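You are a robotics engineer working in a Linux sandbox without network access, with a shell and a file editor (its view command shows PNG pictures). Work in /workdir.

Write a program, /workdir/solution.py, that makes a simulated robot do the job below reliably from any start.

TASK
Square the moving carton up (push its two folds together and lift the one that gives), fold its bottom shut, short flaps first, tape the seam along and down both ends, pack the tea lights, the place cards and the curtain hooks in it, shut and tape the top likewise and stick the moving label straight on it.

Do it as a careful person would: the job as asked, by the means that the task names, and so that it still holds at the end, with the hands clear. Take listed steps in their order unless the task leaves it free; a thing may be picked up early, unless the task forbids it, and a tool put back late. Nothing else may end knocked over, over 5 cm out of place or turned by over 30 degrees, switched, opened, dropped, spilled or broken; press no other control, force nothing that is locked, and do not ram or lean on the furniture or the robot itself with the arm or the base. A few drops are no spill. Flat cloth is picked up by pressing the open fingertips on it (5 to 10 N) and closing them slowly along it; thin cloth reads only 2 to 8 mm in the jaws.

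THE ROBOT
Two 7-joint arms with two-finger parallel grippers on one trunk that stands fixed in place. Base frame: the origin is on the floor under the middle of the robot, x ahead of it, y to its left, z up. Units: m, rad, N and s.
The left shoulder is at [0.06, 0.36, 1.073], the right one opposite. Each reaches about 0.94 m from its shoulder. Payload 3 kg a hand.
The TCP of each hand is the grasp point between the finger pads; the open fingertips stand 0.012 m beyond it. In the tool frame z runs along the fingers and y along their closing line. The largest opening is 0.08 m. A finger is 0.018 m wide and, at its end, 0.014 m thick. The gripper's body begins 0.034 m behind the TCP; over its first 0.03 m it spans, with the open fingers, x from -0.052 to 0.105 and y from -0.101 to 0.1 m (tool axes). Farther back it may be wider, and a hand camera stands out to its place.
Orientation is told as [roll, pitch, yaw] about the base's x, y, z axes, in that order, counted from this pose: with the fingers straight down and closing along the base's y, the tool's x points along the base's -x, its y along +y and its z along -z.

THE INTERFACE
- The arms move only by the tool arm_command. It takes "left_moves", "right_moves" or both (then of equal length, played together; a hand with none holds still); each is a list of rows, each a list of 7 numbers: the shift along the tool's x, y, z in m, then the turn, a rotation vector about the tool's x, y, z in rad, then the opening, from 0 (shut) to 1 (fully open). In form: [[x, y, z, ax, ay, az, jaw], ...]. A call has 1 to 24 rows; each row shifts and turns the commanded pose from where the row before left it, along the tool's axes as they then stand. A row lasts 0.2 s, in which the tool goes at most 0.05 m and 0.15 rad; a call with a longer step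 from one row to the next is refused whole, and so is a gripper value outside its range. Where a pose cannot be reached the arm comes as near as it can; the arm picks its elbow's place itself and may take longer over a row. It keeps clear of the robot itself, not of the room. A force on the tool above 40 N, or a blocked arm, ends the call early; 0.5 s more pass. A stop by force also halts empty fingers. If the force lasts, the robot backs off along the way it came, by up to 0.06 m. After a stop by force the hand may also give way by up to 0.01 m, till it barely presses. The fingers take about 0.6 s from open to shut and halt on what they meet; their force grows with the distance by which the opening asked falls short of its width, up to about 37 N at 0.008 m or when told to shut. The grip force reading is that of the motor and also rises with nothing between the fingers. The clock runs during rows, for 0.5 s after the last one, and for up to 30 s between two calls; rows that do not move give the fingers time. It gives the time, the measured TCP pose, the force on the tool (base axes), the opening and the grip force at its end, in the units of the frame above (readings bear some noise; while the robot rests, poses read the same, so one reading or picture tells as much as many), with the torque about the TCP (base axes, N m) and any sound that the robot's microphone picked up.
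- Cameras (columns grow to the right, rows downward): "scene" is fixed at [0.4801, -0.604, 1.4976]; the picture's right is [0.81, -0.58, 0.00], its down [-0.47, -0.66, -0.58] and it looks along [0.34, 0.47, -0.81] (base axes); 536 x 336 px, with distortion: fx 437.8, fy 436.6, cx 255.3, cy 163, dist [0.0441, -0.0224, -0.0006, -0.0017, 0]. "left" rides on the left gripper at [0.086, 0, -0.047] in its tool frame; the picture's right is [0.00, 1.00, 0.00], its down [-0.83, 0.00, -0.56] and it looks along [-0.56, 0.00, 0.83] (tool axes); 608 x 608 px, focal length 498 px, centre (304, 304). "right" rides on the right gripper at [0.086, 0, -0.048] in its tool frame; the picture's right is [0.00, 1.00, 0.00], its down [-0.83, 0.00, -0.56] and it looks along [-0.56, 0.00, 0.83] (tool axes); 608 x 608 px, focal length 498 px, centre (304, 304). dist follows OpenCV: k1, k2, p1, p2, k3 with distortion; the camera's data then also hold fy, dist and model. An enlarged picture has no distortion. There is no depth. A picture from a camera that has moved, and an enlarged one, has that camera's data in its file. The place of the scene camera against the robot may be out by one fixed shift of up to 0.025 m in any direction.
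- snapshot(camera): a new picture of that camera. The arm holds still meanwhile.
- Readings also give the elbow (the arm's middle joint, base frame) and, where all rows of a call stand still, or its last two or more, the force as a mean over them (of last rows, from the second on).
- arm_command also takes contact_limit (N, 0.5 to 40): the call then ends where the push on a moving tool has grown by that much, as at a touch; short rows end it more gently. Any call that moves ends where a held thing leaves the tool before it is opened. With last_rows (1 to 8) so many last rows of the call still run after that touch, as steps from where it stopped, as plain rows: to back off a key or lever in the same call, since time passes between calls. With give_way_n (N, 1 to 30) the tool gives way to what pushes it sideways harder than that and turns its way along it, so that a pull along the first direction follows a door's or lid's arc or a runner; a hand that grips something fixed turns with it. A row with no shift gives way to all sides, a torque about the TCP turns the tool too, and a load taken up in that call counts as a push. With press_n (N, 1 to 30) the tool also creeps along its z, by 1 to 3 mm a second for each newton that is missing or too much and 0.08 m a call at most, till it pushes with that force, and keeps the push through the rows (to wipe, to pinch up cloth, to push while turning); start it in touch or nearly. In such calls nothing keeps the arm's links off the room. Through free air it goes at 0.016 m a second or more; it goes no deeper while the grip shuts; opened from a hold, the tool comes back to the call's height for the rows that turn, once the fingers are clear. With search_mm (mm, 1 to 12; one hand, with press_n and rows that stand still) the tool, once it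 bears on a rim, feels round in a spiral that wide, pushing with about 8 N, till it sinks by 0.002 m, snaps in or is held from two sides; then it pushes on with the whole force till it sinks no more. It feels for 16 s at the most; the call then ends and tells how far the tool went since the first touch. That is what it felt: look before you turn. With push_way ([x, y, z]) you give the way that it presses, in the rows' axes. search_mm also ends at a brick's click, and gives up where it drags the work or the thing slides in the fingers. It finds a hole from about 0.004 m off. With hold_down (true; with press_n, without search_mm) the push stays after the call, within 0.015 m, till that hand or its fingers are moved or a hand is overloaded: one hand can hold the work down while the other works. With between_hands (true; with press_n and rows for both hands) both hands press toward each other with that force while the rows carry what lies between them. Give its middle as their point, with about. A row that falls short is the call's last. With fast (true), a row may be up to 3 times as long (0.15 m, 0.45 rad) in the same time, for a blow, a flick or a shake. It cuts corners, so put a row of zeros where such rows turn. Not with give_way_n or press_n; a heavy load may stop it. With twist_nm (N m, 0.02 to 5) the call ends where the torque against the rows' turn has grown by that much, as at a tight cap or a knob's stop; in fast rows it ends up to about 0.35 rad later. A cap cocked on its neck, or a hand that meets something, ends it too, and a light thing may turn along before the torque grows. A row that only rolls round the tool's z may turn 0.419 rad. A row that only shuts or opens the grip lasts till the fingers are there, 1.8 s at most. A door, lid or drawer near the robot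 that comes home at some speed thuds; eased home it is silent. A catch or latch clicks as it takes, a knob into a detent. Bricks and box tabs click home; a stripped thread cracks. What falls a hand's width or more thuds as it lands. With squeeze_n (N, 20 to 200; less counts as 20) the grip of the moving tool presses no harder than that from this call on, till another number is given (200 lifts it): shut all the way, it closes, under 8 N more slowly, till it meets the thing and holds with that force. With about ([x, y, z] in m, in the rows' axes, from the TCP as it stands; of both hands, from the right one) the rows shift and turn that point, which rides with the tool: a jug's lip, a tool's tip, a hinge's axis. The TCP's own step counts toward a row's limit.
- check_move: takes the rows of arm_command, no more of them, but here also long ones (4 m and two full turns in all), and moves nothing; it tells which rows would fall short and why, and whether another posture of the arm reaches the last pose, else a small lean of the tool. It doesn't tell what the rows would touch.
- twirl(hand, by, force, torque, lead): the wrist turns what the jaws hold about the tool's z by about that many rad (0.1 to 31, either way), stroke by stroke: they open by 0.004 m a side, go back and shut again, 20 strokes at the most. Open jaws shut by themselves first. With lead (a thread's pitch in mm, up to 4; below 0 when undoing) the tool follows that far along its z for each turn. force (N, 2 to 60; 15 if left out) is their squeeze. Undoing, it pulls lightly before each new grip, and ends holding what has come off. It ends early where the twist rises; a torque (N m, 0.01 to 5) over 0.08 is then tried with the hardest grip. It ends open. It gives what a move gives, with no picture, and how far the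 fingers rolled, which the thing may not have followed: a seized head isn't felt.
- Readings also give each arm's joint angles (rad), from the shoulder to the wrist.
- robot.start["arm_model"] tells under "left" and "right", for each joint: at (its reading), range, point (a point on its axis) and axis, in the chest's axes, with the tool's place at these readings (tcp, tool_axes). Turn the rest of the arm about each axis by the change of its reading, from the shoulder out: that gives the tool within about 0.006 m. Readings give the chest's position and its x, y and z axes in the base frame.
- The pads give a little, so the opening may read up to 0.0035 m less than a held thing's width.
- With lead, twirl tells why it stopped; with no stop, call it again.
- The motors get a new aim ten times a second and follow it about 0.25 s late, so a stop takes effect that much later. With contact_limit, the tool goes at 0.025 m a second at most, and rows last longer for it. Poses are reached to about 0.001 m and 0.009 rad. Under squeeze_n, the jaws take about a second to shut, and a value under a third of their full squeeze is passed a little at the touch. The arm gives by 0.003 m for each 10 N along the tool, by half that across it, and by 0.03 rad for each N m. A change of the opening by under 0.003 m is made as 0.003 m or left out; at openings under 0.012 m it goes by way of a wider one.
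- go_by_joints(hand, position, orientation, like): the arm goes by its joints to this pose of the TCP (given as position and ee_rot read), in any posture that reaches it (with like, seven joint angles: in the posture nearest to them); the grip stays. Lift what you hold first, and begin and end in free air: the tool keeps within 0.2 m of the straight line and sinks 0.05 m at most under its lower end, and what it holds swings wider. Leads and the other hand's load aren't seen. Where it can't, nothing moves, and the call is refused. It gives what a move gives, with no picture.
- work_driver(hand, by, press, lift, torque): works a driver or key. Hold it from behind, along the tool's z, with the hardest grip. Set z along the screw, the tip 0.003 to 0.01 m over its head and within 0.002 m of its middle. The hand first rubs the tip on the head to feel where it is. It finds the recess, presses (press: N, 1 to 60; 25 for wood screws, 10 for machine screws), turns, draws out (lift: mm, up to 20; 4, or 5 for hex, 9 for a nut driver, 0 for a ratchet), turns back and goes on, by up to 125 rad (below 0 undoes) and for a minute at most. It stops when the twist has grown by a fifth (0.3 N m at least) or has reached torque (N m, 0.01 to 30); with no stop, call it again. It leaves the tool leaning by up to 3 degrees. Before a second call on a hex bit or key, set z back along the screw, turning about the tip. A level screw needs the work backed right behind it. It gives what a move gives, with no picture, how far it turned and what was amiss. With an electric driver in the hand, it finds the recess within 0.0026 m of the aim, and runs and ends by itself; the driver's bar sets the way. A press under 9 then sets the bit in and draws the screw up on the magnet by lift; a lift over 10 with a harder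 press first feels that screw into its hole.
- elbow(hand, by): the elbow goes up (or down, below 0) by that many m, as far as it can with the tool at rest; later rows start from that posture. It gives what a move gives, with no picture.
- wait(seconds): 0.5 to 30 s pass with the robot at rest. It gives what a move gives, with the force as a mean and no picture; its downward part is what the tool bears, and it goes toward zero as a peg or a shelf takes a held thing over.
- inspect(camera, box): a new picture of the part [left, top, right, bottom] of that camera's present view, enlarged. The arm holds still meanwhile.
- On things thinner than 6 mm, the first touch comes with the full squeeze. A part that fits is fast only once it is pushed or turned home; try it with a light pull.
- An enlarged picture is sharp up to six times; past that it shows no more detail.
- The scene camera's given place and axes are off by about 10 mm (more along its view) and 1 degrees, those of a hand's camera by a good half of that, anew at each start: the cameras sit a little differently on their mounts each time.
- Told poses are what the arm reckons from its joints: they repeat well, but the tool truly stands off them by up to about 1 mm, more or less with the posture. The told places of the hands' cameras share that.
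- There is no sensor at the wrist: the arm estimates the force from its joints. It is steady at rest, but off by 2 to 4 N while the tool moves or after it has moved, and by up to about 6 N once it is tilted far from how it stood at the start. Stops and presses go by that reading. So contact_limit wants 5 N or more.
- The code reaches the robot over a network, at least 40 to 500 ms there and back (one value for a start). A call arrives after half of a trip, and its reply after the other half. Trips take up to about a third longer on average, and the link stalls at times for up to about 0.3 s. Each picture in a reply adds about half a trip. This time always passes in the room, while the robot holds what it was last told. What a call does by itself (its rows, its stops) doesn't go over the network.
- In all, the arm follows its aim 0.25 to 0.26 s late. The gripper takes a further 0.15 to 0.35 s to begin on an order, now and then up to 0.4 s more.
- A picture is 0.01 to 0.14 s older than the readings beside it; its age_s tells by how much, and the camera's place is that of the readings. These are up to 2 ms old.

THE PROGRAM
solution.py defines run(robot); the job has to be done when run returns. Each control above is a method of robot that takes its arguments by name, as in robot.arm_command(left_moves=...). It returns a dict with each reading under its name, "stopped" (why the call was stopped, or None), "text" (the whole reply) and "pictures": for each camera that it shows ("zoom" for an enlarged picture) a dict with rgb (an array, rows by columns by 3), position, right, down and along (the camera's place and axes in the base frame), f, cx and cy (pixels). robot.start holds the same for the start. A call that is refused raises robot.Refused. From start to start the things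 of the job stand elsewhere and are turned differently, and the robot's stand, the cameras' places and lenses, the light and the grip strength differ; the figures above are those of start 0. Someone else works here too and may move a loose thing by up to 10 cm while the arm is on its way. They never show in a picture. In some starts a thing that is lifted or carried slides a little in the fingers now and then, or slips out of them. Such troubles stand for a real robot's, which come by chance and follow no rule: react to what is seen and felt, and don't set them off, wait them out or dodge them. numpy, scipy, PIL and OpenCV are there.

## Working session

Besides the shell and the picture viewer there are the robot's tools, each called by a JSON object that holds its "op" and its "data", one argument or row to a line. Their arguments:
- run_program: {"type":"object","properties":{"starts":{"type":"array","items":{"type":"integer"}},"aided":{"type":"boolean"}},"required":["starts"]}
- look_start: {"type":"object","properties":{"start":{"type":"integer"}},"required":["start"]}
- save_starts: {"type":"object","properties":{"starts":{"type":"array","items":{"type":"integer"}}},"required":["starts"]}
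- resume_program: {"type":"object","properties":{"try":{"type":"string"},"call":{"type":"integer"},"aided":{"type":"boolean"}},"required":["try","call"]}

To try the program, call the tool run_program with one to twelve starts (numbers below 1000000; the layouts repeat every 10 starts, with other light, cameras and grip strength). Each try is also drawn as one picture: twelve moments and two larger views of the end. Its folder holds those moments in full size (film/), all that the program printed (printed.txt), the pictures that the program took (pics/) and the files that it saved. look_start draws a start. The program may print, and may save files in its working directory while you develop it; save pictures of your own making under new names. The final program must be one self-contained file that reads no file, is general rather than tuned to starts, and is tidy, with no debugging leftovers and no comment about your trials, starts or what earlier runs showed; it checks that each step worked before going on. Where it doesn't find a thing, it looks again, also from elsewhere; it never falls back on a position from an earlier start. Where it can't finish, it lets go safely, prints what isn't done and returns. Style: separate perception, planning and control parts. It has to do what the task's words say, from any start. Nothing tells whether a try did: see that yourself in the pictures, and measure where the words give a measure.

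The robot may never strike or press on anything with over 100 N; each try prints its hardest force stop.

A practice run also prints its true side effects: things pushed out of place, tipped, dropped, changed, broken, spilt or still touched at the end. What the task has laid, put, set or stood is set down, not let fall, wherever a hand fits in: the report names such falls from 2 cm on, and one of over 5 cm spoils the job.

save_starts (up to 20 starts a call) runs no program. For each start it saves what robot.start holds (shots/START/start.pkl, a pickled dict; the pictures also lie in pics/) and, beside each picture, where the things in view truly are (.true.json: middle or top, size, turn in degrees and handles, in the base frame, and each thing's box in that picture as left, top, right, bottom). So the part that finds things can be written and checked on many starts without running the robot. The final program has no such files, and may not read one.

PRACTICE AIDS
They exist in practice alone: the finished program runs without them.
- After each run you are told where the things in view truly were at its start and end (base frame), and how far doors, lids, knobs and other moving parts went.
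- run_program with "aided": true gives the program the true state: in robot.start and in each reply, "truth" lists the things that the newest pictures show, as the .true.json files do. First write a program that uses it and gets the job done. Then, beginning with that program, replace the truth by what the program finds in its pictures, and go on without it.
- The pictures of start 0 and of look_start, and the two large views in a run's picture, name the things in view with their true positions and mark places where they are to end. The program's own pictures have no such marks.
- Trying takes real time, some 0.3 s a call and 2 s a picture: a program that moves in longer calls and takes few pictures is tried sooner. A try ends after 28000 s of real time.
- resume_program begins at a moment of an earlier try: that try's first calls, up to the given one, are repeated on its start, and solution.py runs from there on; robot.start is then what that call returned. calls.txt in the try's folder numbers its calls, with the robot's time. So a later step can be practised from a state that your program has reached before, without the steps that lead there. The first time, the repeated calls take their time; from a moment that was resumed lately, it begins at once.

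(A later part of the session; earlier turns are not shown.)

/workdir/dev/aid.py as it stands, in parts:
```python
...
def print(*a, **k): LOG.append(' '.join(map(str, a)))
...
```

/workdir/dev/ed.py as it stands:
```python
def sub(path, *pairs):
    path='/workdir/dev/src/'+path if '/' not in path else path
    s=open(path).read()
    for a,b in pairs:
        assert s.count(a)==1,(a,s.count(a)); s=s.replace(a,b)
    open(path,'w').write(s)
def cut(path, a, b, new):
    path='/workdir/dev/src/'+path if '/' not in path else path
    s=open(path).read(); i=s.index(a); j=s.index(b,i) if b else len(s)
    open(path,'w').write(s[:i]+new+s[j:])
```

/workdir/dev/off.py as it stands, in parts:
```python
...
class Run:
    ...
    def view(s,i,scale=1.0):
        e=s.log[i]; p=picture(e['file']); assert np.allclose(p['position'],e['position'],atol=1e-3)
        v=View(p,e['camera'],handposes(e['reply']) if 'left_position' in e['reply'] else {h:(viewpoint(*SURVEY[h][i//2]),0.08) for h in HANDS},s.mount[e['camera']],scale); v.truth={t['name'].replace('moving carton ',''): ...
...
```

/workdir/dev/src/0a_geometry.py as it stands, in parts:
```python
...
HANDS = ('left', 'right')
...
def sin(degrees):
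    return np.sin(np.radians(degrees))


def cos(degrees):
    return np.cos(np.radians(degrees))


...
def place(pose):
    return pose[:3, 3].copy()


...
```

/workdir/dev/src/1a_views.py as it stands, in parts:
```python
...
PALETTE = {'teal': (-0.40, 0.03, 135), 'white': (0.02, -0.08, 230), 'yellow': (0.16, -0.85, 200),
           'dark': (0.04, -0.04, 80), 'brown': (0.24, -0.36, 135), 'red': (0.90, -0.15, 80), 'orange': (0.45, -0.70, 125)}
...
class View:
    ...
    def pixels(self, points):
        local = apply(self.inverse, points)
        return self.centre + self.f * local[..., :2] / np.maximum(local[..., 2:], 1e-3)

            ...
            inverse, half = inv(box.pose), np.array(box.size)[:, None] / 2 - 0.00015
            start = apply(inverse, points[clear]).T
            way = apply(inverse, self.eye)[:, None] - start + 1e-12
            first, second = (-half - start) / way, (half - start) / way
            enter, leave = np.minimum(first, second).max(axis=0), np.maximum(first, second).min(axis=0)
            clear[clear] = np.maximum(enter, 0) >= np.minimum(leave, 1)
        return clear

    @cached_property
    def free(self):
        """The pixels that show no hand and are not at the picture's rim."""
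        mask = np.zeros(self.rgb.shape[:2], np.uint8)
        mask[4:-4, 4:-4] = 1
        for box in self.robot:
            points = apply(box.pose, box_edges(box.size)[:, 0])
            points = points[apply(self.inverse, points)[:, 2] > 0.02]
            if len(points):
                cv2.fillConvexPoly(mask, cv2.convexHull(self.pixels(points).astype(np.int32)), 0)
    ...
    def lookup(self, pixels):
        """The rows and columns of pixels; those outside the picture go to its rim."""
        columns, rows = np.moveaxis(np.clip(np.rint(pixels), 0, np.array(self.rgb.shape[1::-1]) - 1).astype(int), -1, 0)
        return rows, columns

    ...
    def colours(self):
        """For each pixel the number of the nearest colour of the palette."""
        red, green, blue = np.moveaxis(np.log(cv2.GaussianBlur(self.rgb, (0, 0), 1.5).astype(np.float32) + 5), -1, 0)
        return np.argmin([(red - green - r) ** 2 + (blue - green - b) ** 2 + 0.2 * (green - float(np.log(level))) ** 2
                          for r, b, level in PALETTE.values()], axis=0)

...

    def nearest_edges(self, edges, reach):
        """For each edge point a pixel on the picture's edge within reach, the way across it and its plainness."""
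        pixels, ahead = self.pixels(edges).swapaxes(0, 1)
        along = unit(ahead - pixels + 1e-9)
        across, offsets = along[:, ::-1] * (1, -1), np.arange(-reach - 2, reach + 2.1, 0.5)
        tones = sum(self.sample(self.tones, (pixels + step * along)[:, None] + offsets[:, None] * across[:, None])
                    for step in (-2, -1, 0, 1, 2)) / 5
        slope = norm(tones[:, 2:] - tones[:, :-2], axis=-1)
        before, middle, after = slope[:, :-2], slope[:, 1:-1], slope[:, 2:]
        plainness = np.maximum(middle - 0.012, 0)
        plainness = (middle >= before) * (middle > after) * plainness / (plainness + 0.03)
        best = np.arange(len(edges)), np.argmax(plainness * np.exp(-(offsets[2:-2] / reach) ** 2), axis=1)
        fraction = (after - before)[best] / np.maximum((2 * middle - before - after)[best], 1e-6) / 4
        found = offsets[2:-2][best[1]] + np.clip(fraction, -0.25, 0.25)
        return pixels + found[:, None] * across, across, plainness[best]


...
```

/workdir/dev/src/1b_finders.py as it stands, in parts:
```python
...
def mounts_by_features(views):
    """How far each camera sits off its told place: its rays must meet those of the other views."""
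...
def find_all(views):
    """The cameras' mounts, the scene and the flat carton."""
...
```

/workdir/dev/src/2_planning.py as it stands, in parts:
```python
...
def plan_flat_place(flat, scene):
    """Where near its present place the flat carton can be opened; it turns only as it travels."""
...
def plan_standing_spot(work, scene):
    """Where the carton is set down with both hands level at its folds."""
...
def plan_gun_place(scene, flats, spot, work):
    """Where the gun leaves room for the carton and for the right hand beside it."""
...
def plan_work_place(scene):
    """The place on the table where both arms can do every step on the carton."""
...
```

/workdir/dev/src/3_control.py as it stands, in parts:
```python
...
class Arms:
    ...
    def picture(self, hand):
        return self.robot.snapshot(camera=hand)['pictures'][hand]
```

{"op": "run_program", "data": {
  "starts": [60,61,62,63,64,65,66,67,68,69],
  "aided": true
}}

```text
start 60: the program ran to its end; ended at 1313 s after 458 calls; force stops 0; side effects: none; picture: runs/082_start60/film.png
truly, at the start (base frame, m): moving carton middle [0.738, -0.127, 0.742], turned -94.0 degrees; tea lights middle [0.657, 0.07, 0.77], turned -7.0 degrees; moving carton inside top [0.693, -0.124, 0.823], turned -94.0 degrees; place cards middle [0.636, 0.19, 0.764], turned -93.0 degrees; curtain hooks middle [0.721, 0.186, 0.766], turned -84.0 degrees; moving label middle [0.851, 0.138, 0.824], turned -89.0 degrees; moving carton back bottom flap middle [0.637, -0.28, 0.751], turned to 0.0 degrees (shut 90.0, open 0.0); moving carton front bottom flap middle [0.647, -0.121, 0.742], turned to 0.0 degrees (shut 90.0, open 0.0); moving carton left bottom flap middle [0.652, -0.091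, 0.748], turned to 0.0 degrees (shut 90.0, open 0.0); moving carton right bottom flap middle [0.639, -0.311, 0.745], turned to -0.0 degrees (shut 90.0, open 0.0); black felt board middle [0.771, 0.147, 0.744], turned -89.0 degrees; moving carton back wall middle [0.728, -0.286, 0.751], turned to 178.0 degrees (shut 90.0, open 0.0); moving carton left wall middle [0.74, -0.096, 0.748], turned to 2.0 degrees (shut 90.0, open 0.0); label feeder middle [0.877, 0.138, 0.786], turned -89.0 degrees; moving carton back top flap middle [0.819, -0.292, 0.751], turned to 0.0 degrees (shut 90.0, open 0.0); moving carton left top flap middle [0.827, -0.102, 0.748], turned to 0.0 degrees (shut 90.0, open 0.0)
truly, at the end (base frame, m): moving carton middle [0.672, -0.138, 0.792], turned -3.0 degrees; moving label middle [0.854, 0.137, 0.824], turned -89.0 degrees; label feeder middle [0.879, 0.138, 0.786], turned -89.0 degrees; black felt board middle [0.773, 0.147, 0.744], turned -89.0 degrees; moving carton front top flap middle [0.67, -0.178, 0.844], turned to 89.2 degrees (shut 90.0, open 0.0); moving carton right top flap middle [0.736, -0.222, 0.839], turned to 89.7 degrees (shut 90.0, open 0.0)
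truly, parts that move: moving carton back bottom flap turns from 90 (shut) to 0 (open) degrees: 0 at the start, -4.4 to 90.3 on the way, 90 at the end; moving carton front bottom flap turns from 90 (shut) to 0 (open) degrees: 0 at the start, -0.3 to 90.3 on the way, 90 at the end; moving carton left bottom flap turns from 90 (shut) to 0 (open) degrees: 0 at the start, 0 to 98.1 on the way, 89.7 at the end; moving carton right bottom flap turns from 90 (shut) to 0 (open) degrees: -0 at the start, -0 to 97.4 on the way, 89.7 at the end; moving carton back wall turns from 90 (shut) to 0 (open) degrees: 178 at the start, 45 to 178 on the way, 88.2 at the end; moving carton left wall turns from 90 (shut) to 0 (open) degrees: 2 at the start, 2 to 135 on the way, 91.8 at the end; moving carton back top flap turns from 90 (shut) to 0 (open) degrees: 0 at the start, -57.9 to 90.3 on the way, 89 at the end; moving carton left top flap turns from 90 (shut) to 0 (open) degrees: 0 at the start, 0 to 97.1 on the way, 89.7 at the end
FAILED | Could not stick the label on: the fingers missed the label | Could not stick the label on: the fingers missed the label | Could not stick the label on: the fingers missed the label | Could not stick the label on: the fingers missed the label

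start 61: the program did not end by itself; ended at 18 s after 18 calls; force stops 0; side effects: none; picture: runs/082_start61/film.png
truly, at the start (base frame, m): moving carton middle [0.736, -0.14, 0.742], turned -93.0 degrees; tea lights middle [0.671, 0.053, 0.77], turned -6.0 degrees; moving carton inside top [0.691, -0.138, 0.823], turned -93.0 degrees; place cards middle [0.647, 0.172, 0.764], turned -92.0 degrees; curtain hooks middle [0.732, 0.171, 0.766], turned -83.0 degrees; moving label middle [0.864, 0.126, 0.824], turned -88.0 degrees; moving carton back bottom flap middle [0.636, -0.295, 0.751], turned to 0.0 degrees (shut 90.0, open 0.0); moving carton right bottom flap middle [0.639, -0.325, 0.745], turned to -0.0 degrees (shut 90.0, open 0.0); moving carton back wall middle [0.727, -0.3, 0.751], turned to 178.0 degrees (shut 90.0, open 0.0); moving carton right wall middle [0.726, -0.33, 0.745], turned to 2.0 degrees (shut 90.0, open 0.0); moving carton front bottom flap middle [0.645, -0.135, 0.742], turned to 0.0 degrees (shut 90.0, open 0.0); moving carton left bottom flap middle [0.65, -0.105, 0.748], turned to 0.0 degrees (shut 90.0, open 0.0); moving carton back top flap middle [0.819, -0.305, 0.751], turned to 0.0 degrees (shut 90.0, open 0.0); moving carton right top flap middle [0.813, -0.335, 0.745], turned to -0.0 degrees (shut 90.0, open 0.0); moving carton left wall middle [0.738, -0.11, 0.748], turned to 2.0 degrees (shut 90.0, open 0.0); black felt board middle [0.783, 0.133, 0.744], turned -88.0 degrees
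truly, at the end (base frame, m): moving carton middle [0.736, -0.14, 0.742], turned -93.0 degrees; tea lights middle [0.671, 0.053, 0.77], turned -6.0 degrees; moving carton inside top [0.691, -0.138, 0.823], turned -93.0 degrees; place cards middle [0.647, 0.172, 0.764], turned -92.0 degrees; curtain hooks middle [0.732, 0.171, 0.766], turned -83.0 degrees; moving label middle [0.864, 0.126, 0.824], turned -88.0 degrees; red tape gun middle [0.76, -0.551, 0.769], turned -28.0 degrees; moving carton right bottom flap middle [0.639, -0.325, 0.745], turned to -0.0 degrees (shut 90.0, open 0.0); black felt board middle [0.783, 0.133, 0.744], turned -88.0 degrees; moving carton back bottom flap middle [0.636, -0.295, 0.751], turned to 0.0 degrees (shut 90.0, open 0.0); moving carton right wall middle [0.726, -0.33, 0.745], turned to 2.0 degrees (shut 90.0, open 0.0); moving carton back wall middle [0.727, -0.3, 0.751], turned to 178.0 degrees (shut 90.0, open 0.0); label feeder middle [0.89, 0.127, 0.786], turned -88.0 degrees
truly, parts that move: moving carton back bottom flap turns from 90 (shut) to 0 (open) degrees: 0 at the start, 0 to 0 on the way, 0 at the end; moving carton right bottom flap turns from 90 (shut) to 0 (open) degrees: -0 at the start, -0 to -0 on the way, -0 at the end; moving carton back wall turns from 90 (shut) to 0 (open) degrees: 178 at the start, 178 to 178 on the way, 178 at the end; moving carton right wall turns from 90 (shut) to 0 (open) degrees: 2 at the start, 2 to 2 on the way, 2 at the end; moving carton front bottom flap turns from 90 (shut) to 0 (open) degrees: 0 at the start, 0 to 0 on the way, 0 at the end; moving carton left bottom flap turns from 90 (shut) to 0 (open) degrees: 0 at the start, 0 to 0 on the way, 0 at the end; moving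 carton back top flap turns from 90 (shut) to 0 (open) degrees: 0 at the start, 0 to 0 on the way, 0 at the end; moving carton right top flap turns from 90 (shut) to 0 (open) degrees: -0 at the start, -0 to -0 on the way, -0 at the end

start 62: the program did not end by itself; ended at 15 s after 18 calls; force stops 0; side effects: none; picture: runs/082_start62/film.png
truly, at the start (base frame, m): moving carton middle [0.755, -0.23, 0.742], turned -90.0 degrees; tea lights middle [0.65, -0.03, 0.77], turned -8.0 degrees; moving carton inside top [0.71, -0.23, 0.823], turned -90.0 degrees; place cards middle [0.63, 0.09, 0.764], turned -94.0 degrees; curtain hooks middle [0.715, 0.085, 0.766], turned -85.0 degrees; moving label middle [0.845, 0.035, 0.824], turned -90.0 degrees; moving carton back bottom flap middle [0.664, -0.39, 0.751], turned to 0.0 degrees (shut 90.0, open 0.0); black felt board middle [0.765, 0.045, 0.744], turned -90.0 degrees; moving carton front bottom flap middle [0.664, -0.23, 0.742], turned to 0.0 degrees (shut 90.0, open 0.0); moving carton right bottom flap middle [0.668, -0.42, 0.745], turned to -0.0 degrees (shut 90.0, open 0.0); moving carton left bottom flap middle [0.668, -0.2, 0.748], turned to 0.0 degrees (shut 90.0, open 0.0); moving carton back wall middle [0.755, -0.39, 0.751], turned to 178.0 degrees (shut 90.0, open 0.0); label feeder middle [0.871, 0.035, 0.786], turned -90.0 degrees; moving carton right wall middle [0.755, -0.42, 0.745], turned to 2.0 degrees (shut 90.0, open 0.0); moving carton left wall middle [0.755, -0.2, 0.748], turned to 2.0 degrees (shut 90.0, open 0.0); red t-shirt middle [0.808, 0.478, 0.772], its own corners (two of the hem, then the upper outer ends) [[0.729, 0.473, 0.741], [0.801, 0.482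, 0.741], [0.857, 0.379, 0.741], [0.753, 0.555, 0.741]], the middle of its top edge [0.892, 0.455, 0.745], 20% lying open
truly, at the end (base frame, m): moving carton middle [0.755, -0.23, 0.742], turned -90.0 degrees; tea lights middle [0.65, -0.03, 0.77], turned -8.0 degrees; moving carton inside top [0.71, -0.23, 0.823], turned -90.0 degrees; place cards middle [0.63, 0.09, 0.764], turned -94.0 degrees; curtain hooks middle [0.715, 0.085, 0.766], turned -85.0 degrees; moving label middle [0.845, 0.035, 0.824], turned -90.0 degrees; moving carton right bottom flap middle [0.668, -0.42, 0.745], turned to -0.0 degrees (shut 90.0, open 0.0); moving carton back bottom flap middle [0.664, -0.39, 0.751], turned to 0.0 degrees (shut 90.0, open 0.0); moving carton right wall middle [0.755, -0.42, 0.745], turned to 2.0 degrees (shut 90.0, open 0.0); moving carton back wall middle [0.755, -0.39, 0.751], turned to 178.0 degrees (shut 90.0, open 0.0); red tape gun middle [0.775, -0.63, 0.769], turned 0.0 degrees; black felt board middle [0.765, 0.045, 0.744], turned -90.0 degrees; moving carton right top flap middle [0.842, -0.42, 0.745], turned to -0.0 degrees (shut 90.0, open 0.0); moving carton back top flap middle [0.846, -0.39, 0.751], turned to 0.0 degrees (shut 90.0, open 0.0)
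truly, parts that move: moving carton back bottom flap turns from 90 (shut) to 0 (open) degrees: 0 at the start, 0 to 0 on the way, 0 at the end; moving carton front bottom flap turns from 90 (shut) to 0 (open) degrees: 0 at the start, 0 to 0 on the way, 0 at the end; moving carton right bottom flap turns from 90 (shut) to 0 (open) degrees: -0 at the start, -0 to -0 on the way, -0 at the end; moving carton left bottom flap turns from 90 (shut) to 0 (open) degrees: 0 at the start, 0 to 0 on the way, 0 at the end; moving carton back wall turns from 90 (shut) to 0 (open) degrees: 178 at the start, 178 to 178 on the way, 178 at the end; moving carton right wall turns from 90 (shut) to 0 (open) degrees: 2 at the start, 2 to 2 on the way, 2 at the end; moving carton left wall turns from 90 (shut) to 0 (open) degrees: 2 at the start, 2 to 2 on the way, 2 at the end; moving carton back top flap turns from 90 (shut) to 0 (open) degrees: 0 at the start, 0 to 0 on the way, 0 at the end

start 63: the program did not end by itself; ended at 15 s after 18 calls; force stops 0; side effects: none; picture: runs/082_start63/film.png
truly, at the start (base frame, m): moving carton middle [0.714, -0.177, 0.742], turned -83.0 degrees; tea lights middle [0.664, 0.078, 0.77], turned -12.0 degrees; moving carton inside top [0.67, -0.182, 0.823], turned -83.0 degrees; place cards middle [0.652, 0.2, 0.764], turned -98.0 degrees; curtain hooks middle [0.736, 0.189, 0.766], turned -89.0 degrees; moving label middle [0.863, 0.131, 0.824], turned -94.0 degrees; moving carton left bottom flap middle [0.624, -0.157, 0.748], turned to 0.0 degrees (shut 90.0, open 0.0); moving carton front bottom flap middle [0.624, -0.188, 0.742], turned to 0.0 degrees (shut 90.0, open 0.0); moving carton back bottom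 flap middle [0.643, -0.347, 0.751], turned to 0.0 degrees (shut 90.0, open 0.0); black felt board middle [0.783, 0.146, 0.744], turned -94.0 degrees; moving carton left wall middle [0.711, -0.147, 0.748], turned to 2.0 degrees (shut 90.0, open 0.0); moving carton right bottom flap middle [0.65, -0.376, 0.745], turned to -0.0 degrees (shut 90.0, open 0.0); moving carton back wall middle [0.733, -0.336, 0.751], turned to 178.0 degrees (shut 90.0, open 0.0)
truly, at the end (base frame, m): moving carton middle [0.714, -0.177, 0.742], turned -83.0 degrees; tea lights middle [0.664, 0.078, 0.77], turned -12.0 degrees; moving carton inside top [0.67, -0.182, 0.823], turned -83.0 degrees; place cards middle [0.652, 0.2, 0.764], turned -98.0 degrees; curtain hooks middle [0.736, 0.189, 0.766], turned -89.0 degrees; moving label middle [0.863, 0.131, 0.824], turned -94.0 degrees; red tape gun middle [0.731, -0.557, 0.769], turned -6.0 degrees; moving carton right bottom flap middle [0.65, -0.376, 0.745], turned to -0.0 degrees (shut 90.0, open 0.0); moving carton back bottom flap middle [0.643, -0.347, 0.751], turned to 0.0 degrees (shut 90.0, open 0.0); black felt board middle [0.783, 0.146, 0.744], turned -94.0 degrees; moving carton right wall middle [0.737, -0.366, 0.745], turned to 2.0 degrees (shut 90.0, open 0.0); moving carton back wall middle [0.733, -0.336, 0.751], turned to 178.0 degrees (shut 90.0, open 0.0); label feeder middle [0.889, 0.129, 0.786], turned -94.0 degrees
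truly, parts that move: moving carton left bottom flap turns from 90 (shut) to 0 (open) degrees: 0 at the start, 0 to 0 on the way, 0 at the end; moving carton front bottom flap turns from 90 (shut) to 0 (open) degrees: 0 at the start, 0 to 0 on the way, 0 at the end; moving carton back bottom flap turns from 90 (shut) to 0 (open) degrees: 0 at the start, 0 to 0 on the way, 0 at the end; moving carton left wall turns from 90 (shut) to 0 (open) degrees: 2 at the start, 2 to 2 on the way, 2 at the end; moving carton right bottom flap turns from 90 (shut) to 0 (open) degrees: -0 at the start, -0 to -0 on the way, -0 at the end; moving carton back wall turns from 90 (shut) to 0 (open) degrees: 178 at the start, 178 to 178 on the way, 178 at the end; moving carton right wall turns from 90 (shut) to 0 (open) degrees: 2 at the start, 2 to 2 on the way, 2 at the end; moving carton back top flap turns from 90 (shut) to 0 (open) degrees: 0 at the start, 0 to 0 on the way, 0 at the end

start 64: the program did not end by itself; ended at 16 s after 18 calls; force stops 0; side effects: none; picture: runs/082_start64/film.png
truly, at the start (base frame, m): moving carton middle [0.796, -0.275, 0.742], turned -94.0 degrees; tea lights middle [0.705, -0.087, 0.77], turned -3.0 degrees; moving carton inside top [0.752, -0.272, 0.823], turned -94.0 degrees; place cards middle [0.674, 0.031, 0.764], turned -89.0 degrees; curtain hooks middle [0.759, 0.034, 0.766], turned -80.0 degrees; moving label middle [0.893, -0.003, 0.824], turned -85.0 degrees; moving carton back bottom flap middle [0.695, -0.429, 0.751], turned to 0.0 degrees (shut 90.0, open 0.0); moving carton right bottom flap middle [0.696, -0.459, 0.745], turned to -0.0 degrees (shut 90.0, open 0.0); moving carton front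 bottom flap middle [0.705, -0.269, 0.742], turned to 0.0 degrees (shut 90.0, open 0.0); moving carton left bottom flap middle [0.711, -0.239, 0.748], turned to 0.0 degrees (shut 90.0, open 0.0); moving carton back wall middle [0.786, -0.435, 0.751], turned to 178.0 degrees (shut 90.0, open 0.0); moving carton left wall middle [0.798, -0.245, 0.748], turned to 2.0 degrees (shut 90.0, open 0.0); moving carton back top flap middle [0.877, -0.441, 0.751], turned to 0.0 degrees (shut 90.0, open 0.0); red tape gun middle [0.801, -0.642, 0.769], turned 6.0 degrees; moving carton front top flap middle [0.888, -0.281, 0.742], turned to 0.0 degrees (shut 90.0, open 0.0)
truly, at the end (base frame, m): moving carton middle [0.796, -0.275, 0.742], turned -94.0 degrees; tea lights middle [0.705, -0.087, 0.77], turned -3.0 degrees; moving carton inside top [0.752, -0.272, 0.823], turned -94.0 degrees; place cards middle [0.674, 0.031, 0.764], turned -89.0 degrees; curtain hooks middle [0.759, 0.034, 0.766], turned -80.0 degrees; moving label middle [0.893, -0.003, 0.824], turned -85.0 degrees; moving carton back bottom flap middle [0.695, -0.429, 0.751], turned to 0.0 degrees (shut 90.0, open 0.0); moving carton right bottom flap middle [0.696, -0.459, 0.745], turned to -0.0 degrees (shut 90.0, open 0.0); moving carton back wall middle [0.786, -0.435, 0.751], turned to 178.0 degrees (shut 90.0, open 0.0); moving carton right wall middle [0.784, -0.465, 0.745], turned to 2.0 degrees (shut 90.0, open 0.0); red tape gun middle [0.801, -0.642, 0.769], turned 6.0 degrees; moving carton front bottom flap middle [0.705, -0.269, 0.742], turned to 0.0 degrees (shut 90.0, open 0.0)
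truly, parts that move: moving carton back bottom flap turns from 90 (shut) to 0 (open) degrees: 0 at the start, 0 to 0 on the way, 0 at the end; moving carton right bottom flap turns from 90 (shut) to 0 (open) degrees: -0 at the start, -0 to -0 on the way, -0 at the end; moving carton front bottom flap turns from 90 (shut) to 0 (open) degrees: 0 at the start, 0 to 0 on the way, 0 at the end; moving carton left bottom flap turns from 90 (shut) to 0 (open) degrees: 0 at the start, 0 to 0 on the way, 0 at the end; moving carton back wall turns from 90 (shut) to 0 (open) degrees: 178 at the start, 178 to 178 on the way, 178 at the end; moving carton left wall turns from 90 (shut) to 0 (open) degrees: 2 at the start, 2 to 2 on the way, 2 at the end; moving carton back top flap turns from 90 (shut) to 0 (open) degrees: 0 at the start, 0 to 0 on the way, 0 at the end; moving carton front top flap turns from 90 (shut) to 0 (open) degrees: 0 at the start, 0 to 0 on the way, 0 at the end

start 65: the program ran to its end; ended at 1289 s after 463 calls; force stops 0; side effects: none; picture: runs/082_start65/film.png
truly, at the start (base frame, m): moving carton middle [0.721, -0.08, 0.742], turned -79.0 degrees; tea lights middle [0.681, 0.113, 0.77], turned -5.0 degrees; moving carton inside top [0.678, -0.089, 0.823], turned -79.0 degrees; place cards middle [0.655, 0.232, 0.764], turned -91.0 degrees; curtain hooks middle [0.74, 0.232, 0.766], turned -82.0 degrees; moving label middle [0.872, 0.188, 0.824], turned -87.0 degrees; black felt board middle [0.792, 0.194, 0.744], turned -87.0 degrees; moving carton back bottom flap middle [0.662, -0.255, 0.751], turned to 0.0 degrees (shut 90.0, open 0.0); moving carton front bottom flap middle [0.632, -0.098, 0.742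], turned to 0.0 degrees (shut 90.0, open 0.0); moving carton left bottom flap middle [0.63, -0.067, 0.748], turned to 0.0 degrees (shut 90.0, open 0.0); moving carton right bottom flap middle [0.671, -0.283, 0.745], turned to -0.0 degrees (shut 90.0, open 0.0); label feeder middle [0.898, 0.19, 0.786], turned -87.0 degrees; moving carton back wall middle [0.752, -0.237, 0.751], turned to 178.0 degrees (shut 90.0, open 0.0); moving carton left wall middle [0.716, -0.051, 0.748], turned to 2.0 degrees (shut 90.0, open 0.0); moving carton left top flap middle [0.801, -0.034, 0.748], turned to 0.0 degrees (shut 90.0, open 0.0); moving carton front top flap middle [0.811, -0.063, 0.742], turned to 0.0 degrees (shut 90.0, open 0.0)
truly, at the end (base frame, m): moving carton middle [0.666, -0.139, 0.792], turned 2.0 degrees; place cards middle [0.671, 0.183, 0.764], turned -92.0 degrees; curtain hooks middle [0.74, 0.231, 0.766], turned -82.0 degrees; moving label middle [0.87, 0.188, 0.824], turned -87.0 degrees; label feeder middle [0.898, 0.19, 0.786], turned -87.0 degrees; black felt board middle [0.792, 0.194, 0.744], turned -87.0 degrees; moving carton front top flap middle [0.668, -0.179, 0.843], turned to 90.2 degrees (shut 90.0, open 0.0)
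truly, parts that move: moving carton back bottom flap turns from 90 (shut) to 0 (open) degrees: 0 at the start, -5.6 to 90.3 on the way, 90 at the end; moving carton front bottom flap turns from 90 (shut) to 0 (open) degrees: 0 at the start, 0 to 90.3 on the way, 90 at the end; moving carton left bottom flap turns from 90 (shut) to 0 (open) degrees: 0 at the start, 0 to 98.5 on the way, 89.7 at the end; moving carton right bottom flap turns from 90 (shut) to 0 (open) degrees: -0 at the start, -0 to 97.9 on the way, 89.7 at the end; moving carton back wall turns from 90 (shut) to 0 (open) degrees: 178 at the start, 45 to 178 on the way, 90.1 at the end; moving carton left wall turns from 90 (shut) to 0 (open) degrees: 2 at the start, 2 to 135 on the way, 89.9 at the end; moving carton left top flap turns from 90 (shut) to 0 (open) degrees: 0 at the start, 0 to 97.1 on the way, 89.9 at the end; moving carton front top flap turns from 90 (shut) to 0 (open) degrees: 0 at the start, -58.5 to 90.3 on the way, 90.2 at the end
FAILED | Could not pack the place cards: something is in the way of the hand | Could not pack the curtain hooks: something is in the way of the hand | Could not stick the label on: the fingers missed the label | Could not stick the label on: the fingers missed the label | Could not stick the label on: the fingers missed the label

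start 66: the program ran to its end; ended at 280 s after 138 calls; force stops 2, the hardest at 40 N; side effects: none; picture: runs/082_start66/film.png
truly, at the start (base frame, m): moving carton middle [0.717, -0.151, 0.742], turned -67.0 degrees; tea lights middle [0.668, 0.057, 0.77], turned -5.0 degrees; moving carton inside top [0.676, -0.168, 0.823], turned -67.0 degrees; place cards middle [0.642, 0.176, 0.764], turned -91.0 degrees; curtain hooks middle [0.727, 0.175, 0.766], turned -82.0 degrees; moving label middle [0.859, 0.132, 0.824], turned -87.0 degrees; moving carton left bottom flap middle [0.625, -0.156, 0.748], turned to 0.0 degrees (shut 90.0, open 0.0); moving carton front bottom flap middle [0.633, -0.186, 0.742], turned to 0.0 degrees (shut 90.0, open 0.0); moving carton back bottom flap middle [0.694, -0.333, 0.751], turned to 0.0 degrees (shut 90.0, open 0.0); moving carton left wall middle [0.706, -0.123, 0.748], turned to 2.0 degrees (shut 90.0, open 0.0); moving carton right bottom flap middle [0.71, -0.36, 0.745], turned to -0.0 degrees (shut 90.0, open 0.0); moving carton back wall middle [0.779, -0.298, 0.751], turned to 178.0 degrees (shut 90.0, open 0.0); moving carton left top flap middle [0.787, -0.089, 0.748], turned to 0.0 degrees (shut 90.0, open 0.0); moving carton front top flap middle [0.802, -0.116, 0.742], turned to 0.0 degrees (shut 90.0, open 0.0); moving carton back top flap middle [0.863, -0.263, 0.751], turned to 0.0 degrees (shut 90.0, open 0.0); black felt board middle [0.779, 0.138, 0.744], turned -87.0 degrees
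truly, at the end (base frame, m): moving carton middle [0.612, -0.177, 0.848], turned -74.0 degrees; tea lights middle [0.668, 0.057, 0.77], turned -5.0 degrees; place cards middle [0.642, 0.176, 0.764], turned -91.0 degrees; curtain hooks middle [0.727, 0.175, 0.766], turned -82.0 degrees; moving label middle [0.859, 0.132, 0.824], turned -87.0 degrees; moving carton left wall middle [0.626, -0.223, 0.955], turned to 72.3 degrees (shut 90.0, open 0.0); moving carton left top flap middle [0.71, -0.199, 0.955], turned to 0.1 degrees (shut 90.0, open 0.0); moving carton left bottom flap middle [0.542, -0.248, 0.955], turned to 0.1 degrees (shut 90.0, open 0.0); moving carton back bottom flap middle [0.57, -0.359, 0.849], turned to 0.0 degrees (shut 90.0, open 0.0); moving carton back wall middle [0.658, -0.334, 0.849], turned to 107.7 degrees (shut 90.0, open 0.0); moving carton front top flap middle [0.7, -0.151, 0.848], turned to 0.2 degrees (shut 90.0, open 0.0); moving carton front bottom flap middle [0.525, -0.203, 0.848], turned to 0.3 degrees (shut 90.0, open 0.0); moving carton back top flap middle [0.746, -0.308, 0.849], turned to 0.1 degrees (shut 90.0, open 0.0); moving carton right bottom flap middle [0.561, -0.312, 0.742], turned to 0.1 degrees (shut 90.0, open 0.0); moving carton right wall middle [0.645, -0.287, 0.742], turned to 72.3 degrees (shut 90.0, open 0.0); red tape gun middle [0.769, -0.573, 0.769], turned 13.0 degrees
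truly, parts that move: moving carton left bottom flap turns from 90 (shut) to 0 (open) degrees: 0 at the start, 0 to 0.1 on the way, 0.1 at the end; moving carton front bottom flap turns from 90 (shut) to 0 (open) degrees: 0 at the start, 0 to 0.3 on the way, 0.3 at the end; moving carton back bottom flap turns from 90 (shut) to 0 (open) degrees: 0 at the start, 0 to 0 on the way, 0 at the end; moving carton left wall turns from 90 (shut) to 0 (open) degrees: 2 at the start, 2 to 135.1 on the way, 72.3 at the end; moving carton right bottom flap turns from 90 (shut) to 0 (open) degrees: -0 at the start, -0 to 0.1 on the way, 0.1 at the end; moving carton back wall turns from 90 (shut) to 0 (open) degrees: 178 at the start, 45 to 178 on the way, 107.7 at the end; moving carton left top flap turns from 90 (shut) to 0 (open) degrees: 0 at the start, 0 to 0.1 on the way, 0.1 at the end; moving carton front top flap turns from 90 (shut) to 0 (open) degrees: 0 at the start, 0 to 0.2 on the way, 0.2 at the end
FAILED | Could not square the carton up: the arm stopped: stopped in row 5 (left hand): the force o | Could not square the carton up: the left hand fell short by 0.058 m and 18 degrees | Could not square the carton up: the flat carton cannot be seen | Could not square the carton up: the flat carton cannot be seen

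start 67: the program did not end by itself; ended at 19 s after 18 calls; force stops 0; side effects: none; picture: runs/082_start67/film.png
truly, at the start (base frame, m): moving carton middle [0.733, -0.238, 0.742], turned -98.0 degrees; tea lights middle [0.66, -0.034, 0.77], turned -4.0 degrees; moving carton inside top [0.689, -0.232, 0.823], turned -98.0 degrees; place cards middle [0.632, 0.084, 0.764], turned -90.0 degrees; curtain hooks middle [0.718, 0.085, 0.766], turned -81.0 degrees; moving label middle [0.851, 0.044, 0.824], turned -86.0 degrees; moving carton left bottom flap middle [0.651, -0.196, 0.748], turned to 0.0 degrees (shut 90.0, open 0.0); moving carton front bottom flap middle [0.643, -0.225, 0.742], turned to 0.0 degrees (shut 90.0, open 0.0); moving carton back bottom flap middle [0.621, -0.383, 0.751], turned to 0.0 degrees (shut 90.0, open 0.0); black felt board middle [0.77, 0.049, 0.744], turned -86.0 degrees; moving carton right bottom flap middle [0.62, -0.414, 0.745], turned to -0.0 degrees (shut 90.0, open 0.0); moving carton left wall middle [0.737, -0.208, 0.748], turned to 2.0 degrees (shut 90.0, open 0.0); moving carton back wall middle [0.711, -0.396, 0.751], turned to 178.0 degrees (shut 90.0, open 0.0)
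truly, at the end (base frame, m): moving carton middle [0.733, -0.238, 0.742], turned -98.0 degrees; tea lights middle [0.66, -0.034, 0.77], turned -4.0 degrees; moving carton inside top [0.689, -0.232, 0.823], turned -98.0 degrees; place cards middle [0.632, 0.084, 0.764], turned -90.0 degrees; curtain hooks middle [0.718, 0.085, 0.766], turned -81.0 degrees; moving label middle [0.851, 0.044, 0.824], turned -86.0 degrees; moving carton right bottom flap middle [0.62, -0.414, 0.745], turned to -0.0 degrees (shut 90.0, open 0.0); moving carton back bottom flap middle [0.621, -0.383, 0.751], turned to 0.0 degrees (shut 90.0, open 0.0); moving carton right wall middle [0.707, -0.426, 0.745], turned to 2.0 degrees (shut 90.0, open 0.0); moving carton back wall middle [0.711, -0.396, 0.751], turned to 178.0 degrees (shut 90.0, open 0.0); red tape gun middle [0.749, -0.611, 0.769], turned 22.0 degrees; moving carton right top flap middle [0.794, -0.438, 0.745], turned to -0.0 degrees (shut 90.0, open 0.0); moving carton back top flap middle [0.802, -0.409, 0.751], turned to 0.0 degrees (shut 90.0, open 0.0); black felt board middle [0.77, 0.049, 0.744], turned -86.0 degrees
truly, parts that move: moving carton left bottom flap turns from 90 (shut) to 0 (open) degrees: 0 at the start, 0 to 0 on the way, 0 at the end; moving carton front bottom flap turns from 90 (shut) to 0 (open) degrees: 0 at the start, 0 to 0 on the way, 0 at the end; moving carton back bottom flap turns from 90 (shut) to 0 (open) degrees: 0 at the start, 0 to 0 on the way, 0 at the end; moving carton right bottom flap turns from 90 (shut) to 0 (open) degrees: -0 at the start, -0 to -0 on the way, -0 at the end; moving carton left wall turns from 90 (shut) to 0 (open) degrees: 2 at the start, 2 to 2 on the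 way, 2 at the end; moving carton back wall turns from 90 (shut) to 0 (open) degrees: 178 at the start, 178 to 178 on the way, 178 at the end; moving carton right wall turns from 90 (shut) to 0 (open) degrees: 2 at the start, 2 to 2 on the way, 2 at the end; moving carton back top flap turns from 90 (shut) to 0 (open) degrees: 0 at the start, 0 to 0 on the way, 0 at the end

start 68: the program did not end by itself; ended at 26 s after 18 calls; force stops 0; side effects: none; picture: runs/082_start68/film.png
truly, at the start (base frame, m): moving carton middle [0.71, -0.219, 0.742], turned -95.0 degrees; tea lights middle [0.635, 0.021, 0.77], turned -7.0 degrees; moving carton inside top [0.666, -0.215, 0.823], turned -95.0 degrees; place cards middle [0.614, 0.14, 0.764], turned -93.0 degrees; curtain hooks middle [0.699, 0.136, 0.766], turned -84.0 degrees; moving label middle [0.83, 0.088, 0.824], turned -89.0 degrees; moving carton back bottom flap middle [0.606, -0.37, 0.751], turned to 0.0 degrees (shut 90.0, open 0.0); moving carton front bottom flap middle [0.619, -0.211, 0.742], turned to 0.0 degrees (shut 90.0, open 0.0); moving carton left bottom flap middle [0.626, -0.181, 0.748], turned to 0.0 degrees (shut 90.0, open 0.0); black felt board middle [0.749, 0.097, 0.744], turned -89.0 degrees; moving carton back wall middle [0.697, -0.378, 0.751], turned to 178.0 degrees (shut 90.0, open 0.0); moving carton left wall middle [0.713, -0.188, 0.748], turned to 2.0 degrees (shut 90.0, open 0.0); label feeder middle [0.856, 0.088, 0.786], turned -89.0 degrees; moving carton back top flap middle [0.788, -0.386, 0.751], turned to 0.0 degrees (shut 90.0, open 0.0); moving carton front top flap middle [0.801, -0.226, 0.742], turned to 0.0 degrees (shut 90.0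, open 0.0); moving carton left top flap middle [0.8, -0.196, 0.748], turned to 0.0 degrees (shut 90.0, open 0.0)
truly, at the end (base frame, m): moving carton middle [0.71, -0.219, 0.742], turned -95.0 degrees; tea lights middle [0.635, 0.021, 0.77], turned -7.0 degrees; moving carton inside top [0.666, -0.215, 0.823], turned -95.0 degrees; place cards middle [0.614, 0.14, 0.764], turned -93.0 degrees; curtain hooks middle [0.699, 0.136, 0.766], turned -84.0 degrees; moving label middle [0.83, 0.088, 0.824], turned -89.0 degrees; moving carton right bottom flap middle [0.607, -0.4, 0.745], turned to -0.0 degrees (shut 90.0, open 0.0); moving carton back bottom flap middle [0.606, -0.37, 0.751], turned to 0.0 degrees (shut 90.0, open 0.0); moving carton right wall middle [0.694, -0.408, 0.745], turned to 2.0 degrees (shut 90.0, open 0.0); moving carton back wall middle [0.697, -0.378, 0.751], turned to 178.0 degrees (shut 90.0, open 0.0); red tape gun middle [0.766, -0.577, 0.769], turned -6.0 degrees; black felt board middle [0.749, 0.097, 0.744], turned -89.0 degrees; moving carton right top flap middle [0.781, -0.415, 0.745], turned to -0.0 degrees (shut 90.0, open 0.0); moving carton back top flap middle [0.788, -0.386, 0.751], turned to 0.0 degrees (shut 90.0, open 0.0); label feeder middle [0.856, 0.088, 0.786], turned -89.0 degrees
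truly, parts that move: moving carton back bottom flap turns from 90 (shut) to 0 (open) degrees: 0 at the start, 0 to 0 on the way, 0 at the end; moving carton front bottom flap turns from 90 (shut) to 0 (open) degrees: 0 at the start, 0 to 0 on the way, 0 at the end; moving carton left bottom flap turns from 90 (shut) to 0 (open) degrees: 0 at the start, 0 to 0 on the way, 0 at the end; moving carton back wall turns from 90 (shut) to 0 (open) degrees: 178 at the start, 178 to 178 on the way, 178 at the end; moving carton left wall turns from 90 (shut) to 0 (open) degrees: 2 at the start, 2 to 2 on the way, 2 at the end; moving carton back top flap turns from 90 (shut) to 0 (open) degrees: 0 at the start, 0 to 0 on the way, 0 at the end; moving carton front top flap turns from 90 (shut) to 0 (open) degrees: 0 at the start, 0 to 0 on the way, 0 at the end; moving carton left top flap turns from 90 (shut) to 0 (open) degrees: 0 at the start, 0 to 0 on the way, 0 at the end

start 69: the program did not end by itself; ended at 16 s after 18 calls; force stops 0; side effects: none; picture: runs/082_start69/film.png
truly, at the start (base frame, m): moving carton middle [0.725, -0.131, 0.742], turned -89.0 degrees; tea lights middle [0.657, 0.054, 0.77], turned -5.0 degrees; moving carton inside top [0.68, -0.131, 0.823], turned -89.0 degrees; place cards middle [0.631, 0.172, 0.764], turned -91.0 degrees; curtain hooks middle [0.716, 0.172, 0.766], turned -82.0 degrees; moving label middle [0.848, 0.129, 0.824], turned -87.0 degrees; black felt board middle [0.768, 0.135, 0.744], turned -87.0 degrees; moving carton back bottom flap middle [0.637, -0.292, 0.751], turned to 0.0 degrees (shut 90.0, open 0.0); label feeder middle [0.874, 0.13, 0.786], turned -87.0 degrees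; moving carton right bottom flap middle [0.641, -0.322, 0.745], turned to -0.0 degrees (shut 90.0, open 0.0); moving carton front bottom flap middle [0.633, -0.132, 0.742], turned to 0.0 degrees (shut 90.0, open 0.0); moving carton left bottom flap middle [0.637, -0.102, 0.748], turned to 0.0 degrees (shut 90.0, open 0.0); moving carton back wall middle [0.728, -0.29, 0.751], turned to 178.0 degrees (shut 90.0, open 0.0); moving carton right wall middle [0.728, -0.321, 0.745], turned to 2.0 degrees (shut 90.0, open 0.0); moving carton left wall middle [0.724, -0.1, 0.748], turned to 2.0 degrees (shut 90.0, open 0.0)
truly, at the end (base frame, m): moving carton middle [0.725, -0.131, 0.742], turned -89.0 degrees; tea lights middle [0.657, 0.054, 0.77], turned -5.0 degrees; moving carton inside top [0.68, -0.131, 0.823], turned -89.0 degrees; place cards middle [0.631, 0.172, 0.764], turned -91.0 degrees; curtain hooks middle [0.716, 0.172, 0.766], turned -82.0 degrees; moving label middle [0.848, 0.129, 0.824], turned -87.0 degrees; red tape gun middle [0.77, -0.477, 0.769], turned 13.0 degrees; black felt board middle [0.768, 0.135, 0.744], turned -87.0 degrees; moving carton right bottom flap middle [0.641, -0.322, 0.745], turned to -0.0 degrees (shut 90.0, open 0.0); moving carton back bottom flap middle [0.637, -0.292, 0.751], turned to 0.0 degrees (shut 90.0, open 0.0); moving carton right wall middle [0.728, -0.321, 0.745], turned to 2.0 degrees (shut 90.0, open 0.0); label feeder middle [0.874, 0.13, 0.786], turned -87.0 degrees; moving carton back wall middle [0.728, -0.29, 0.751], turned to 178.0 degrees (shut 90.0, open 0.0)
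truly, parts that move: moving carton back bottom flap turns from 90 (shut) to 0 (open) degrees: 0 at the start, 0 to 0 on the way, 0 at the end; moving carton right bottom flap turns from 90 (shut) to 0 (open) degrees: -0 at the start, -0 to -0 on the way, -0 at the end; moving carton front bottom flap turns from 90 (shut) to 0 (open) degrees: 0 at the start, 0 to 0 on the way, 0 at the end; moving carton left bottom flap turns from 90 (shut) to 0 (open) degrees: 0 at the start, 0 to 0 on the way, 0 at the end; moving carton back wall turns from 90 (shut) to 0 (open) degrees: 178 at the start, 178 to 178 on the way, 178 at the end; moving carton right wall turns from 90 (shut) to 0 (open) degrees: 2 at the start, 2 to 2 on the way, 2 at the end; moving carton left wall turns from 90 (shut) to 0 (open) degrees: 2 at the start, 2 to 2 on the way, 2 at the end; moving carton back top flap turns from 90 (shut) to 0 (open) degrees: 0 at the start, 0 to 0 on the way, 0 at the end
```

```bash
cd /workdir; ls -la runs/082_start61 runs/082_start60 | head -40; for s in 61 62 68; do echo "-- $s"; cat runs/082_start$s/printed.txt | tail -5; tail -3 runs/082_start$s/calls.txt | cut -c1-200; done; sed -n 16,22p runs/082_start60/calls.txt | cut -c1-200; free -m; nproc; cat /sys/fs/cgroup/memory.max /sys/fs/cgroup/memory.events 2>/dev/null
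```

```text
runs/082_start60:
total 2136
drwxr-xr-x   4 agent agent    4096 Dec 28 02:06 .
drwxr-xr-x 130 agent agent    4096 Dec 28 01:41 ..
-rw-r--r--   1 agent agent   10499 Jan  1  1970 calls.txt
drwxr-xr-x   2 agent agent    4096 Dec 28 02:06 film
-rw-r--r--   1 agent agent 1442299 Jan  1  1970 film.png
-rw-r--r--   1 agent agent   13570 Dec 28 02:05 log.txt
drwxr-xr-x   2 agent agent   12288 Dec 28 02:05 pics
-rw-r--r--   1 agent agent     251 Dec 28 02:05 printed.txt
-rw-r--r--   1 agent agent  573888 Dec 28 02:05 rec.pkl
-rw-r--r--   1 agent agent  103667 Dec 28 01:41 solution.py

runs/082_start61:
total 1272
drwxr-xr-x   4 agent agent    4096 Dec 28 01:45 .
drwxr-xr-x 130 agent agent    4096 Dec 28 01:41 ..
-rw-r--r--   1 agent agent     340 Jan  1  1970 calls.txt
drwxr-xr-x   2 agent agent    4096 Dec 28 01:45 film
-rw-r--r--   1 agent agent 1173418 Jan  1  1970 film.png
drwxr-xr-x   2 agent agent    4096 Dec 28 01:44 pics
-rw-r--r--   1 agent agent       0 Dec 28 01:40 printed.txt
-rw-r--r--   1 agent agent  103667 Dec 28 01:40 solution.py
-- 61
16 16.1 s arm_command
17 18.2 s snapshot
18 18.3 s snapshot
-- 62
16 14.4 s arm_command
17 14.6 s snapshot
18 14.8 s snapshot
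-- 68
16 24.7 s arm_command
17 25.1 s snapshot
18 25.9 s snapshot
16 22.5 s arm_command
17 23.3 s snapshot
18 24.1 s snapshot
19 55.5 s wait
20 57.9 s go_by_joints
21 59.9 s go_by_joints
22 60.2 s snapshot
               total        used        free      shared  buff/cache   available
Mem:            3984         356        3588          13         263        3627
Swap:              0           0           0
2
```

```bash
cd /workdir; export OMP_NUM_THREADS=1 OPENBLAS_NUM_THREADS=1; cat > dev/t39.py <<'E'
exec(open('dev/scn.py').read())
import resource
rss=lambda: resource.getrusage(resource.RUSAGE_SELF).ru_maxrss//1024
R=Run('082_start60'); R.mount={h:np.eye(4) for h in HANDS}; print('base',rss()); V=[R.view(i) for i in range(12)]; print('views',rss()); t=time.time()
mounts_by_features(V); print('sift',rss(),time.time()-t); t=time.time()
m,S,F=find_all(V); print('all',rss(),time.time()-t,place(F)); del V; t=time.time()
w=plan_work_place(S); sp=plan_standing_spot(w,S); g=plan_flat_place(F,S); plan_gun_place(S,[F,g],sp,w); print('plan',rss(),time.time()-t)
E
python3 dev/t39.py; cat > /tmp/e.py <<'E'
exec(open('dev/ed.py').read())
cut('1a_views.py','    @cached_property\n    def edge_strength','    def nearest_edges','''    def edge_maps(self, blur):
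        """For each direction, how much more plainly than by chance the pixels lie near an edge across it.

        To save memory, the maps hold hundredths in bytes, and the more blurred ones every second pixel.
        """
        if blur not in self._edge_maps:
            tones, every, maps = cv2.GaussianBlur(self.tones, (0, 0), 0.8), 1 if blur < 3 else 2, []
            gx, gy = (cv2.Sobel(tones, -1, *order) / 8 for order in ((1, 0), (0, 1)))
            xx, xy, yy = (np.einsum('ijk,ijk->ij', a, b) for a, b in ((gx, gx), (gx, gy), (gy, gy)))
            for angle in np.arange(self.DIRECTIONS) * 180 / self.DIRECTIONS:
                c, s = float(cos(angle)), float(sin(angle))
                across = np.maximum(c * c * xx + 2 * c * s * xy + s * s * yy, 0)
                strength = np.maximum(np.sqrt(across) - 1.5 * np.sqrt(np.maximum(xx + yy - across, 0)) - 0.006, 0)
                plain = self.free * strength / (strength + 0.03)
                excess = (cv2.GaussianBlur(plain, (0, 0), blur) - cv2.blur(plain, (12 * blur + 1,) * 2)) * blur ** 0.5
                maps.append(np.rint(np.clip(100 * excess * self.free, -127, 127)[::every, ::every]).astype(np.int8))
            self._edge_maps[blur] = np.stack(maps), every
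        return self._edge_maps[blur]

    def agreement(self, edges, blur):
        """How well each edge point lies on an edge of the picture."""
        (maps, every), pixels = self.edge_maps(blur), self.pixels(edges)
        along = pixels[..., 1, :] - pixels[..., 0, :]
        direction = np.rint(np.arctan2(-along[..., 0], along[..., 1]) * self.DIRECTIONS / np.pi).astype(int)
        rows, columns = self.lookup(pixels[..., 0, :] + (every - 1) / 2)
        return maps[direction % self.DIRECTIONS, rows // every, columns // every] / 100

''')
sub('1a_views.py',('in PALETTE.values()], axis=0)','in PALETTE.values()], axis=0).astype(np.uint8)'))
E
python3 /tmp/e.py; python3 dev/t39.py
```

```text
base 97
views 175
sift 256 2.1088647842407227
all 1142 12.795585870742798 [ 0.733 -0.207  0.74 ]
plan 1142 0.24810028076171875
base 97
views 175
sift 255 2.2358829975128174
all 338 12.96145224571228 [ 0.733 -0.207  0.74 ]
plan 338 0.26543283462524414
```

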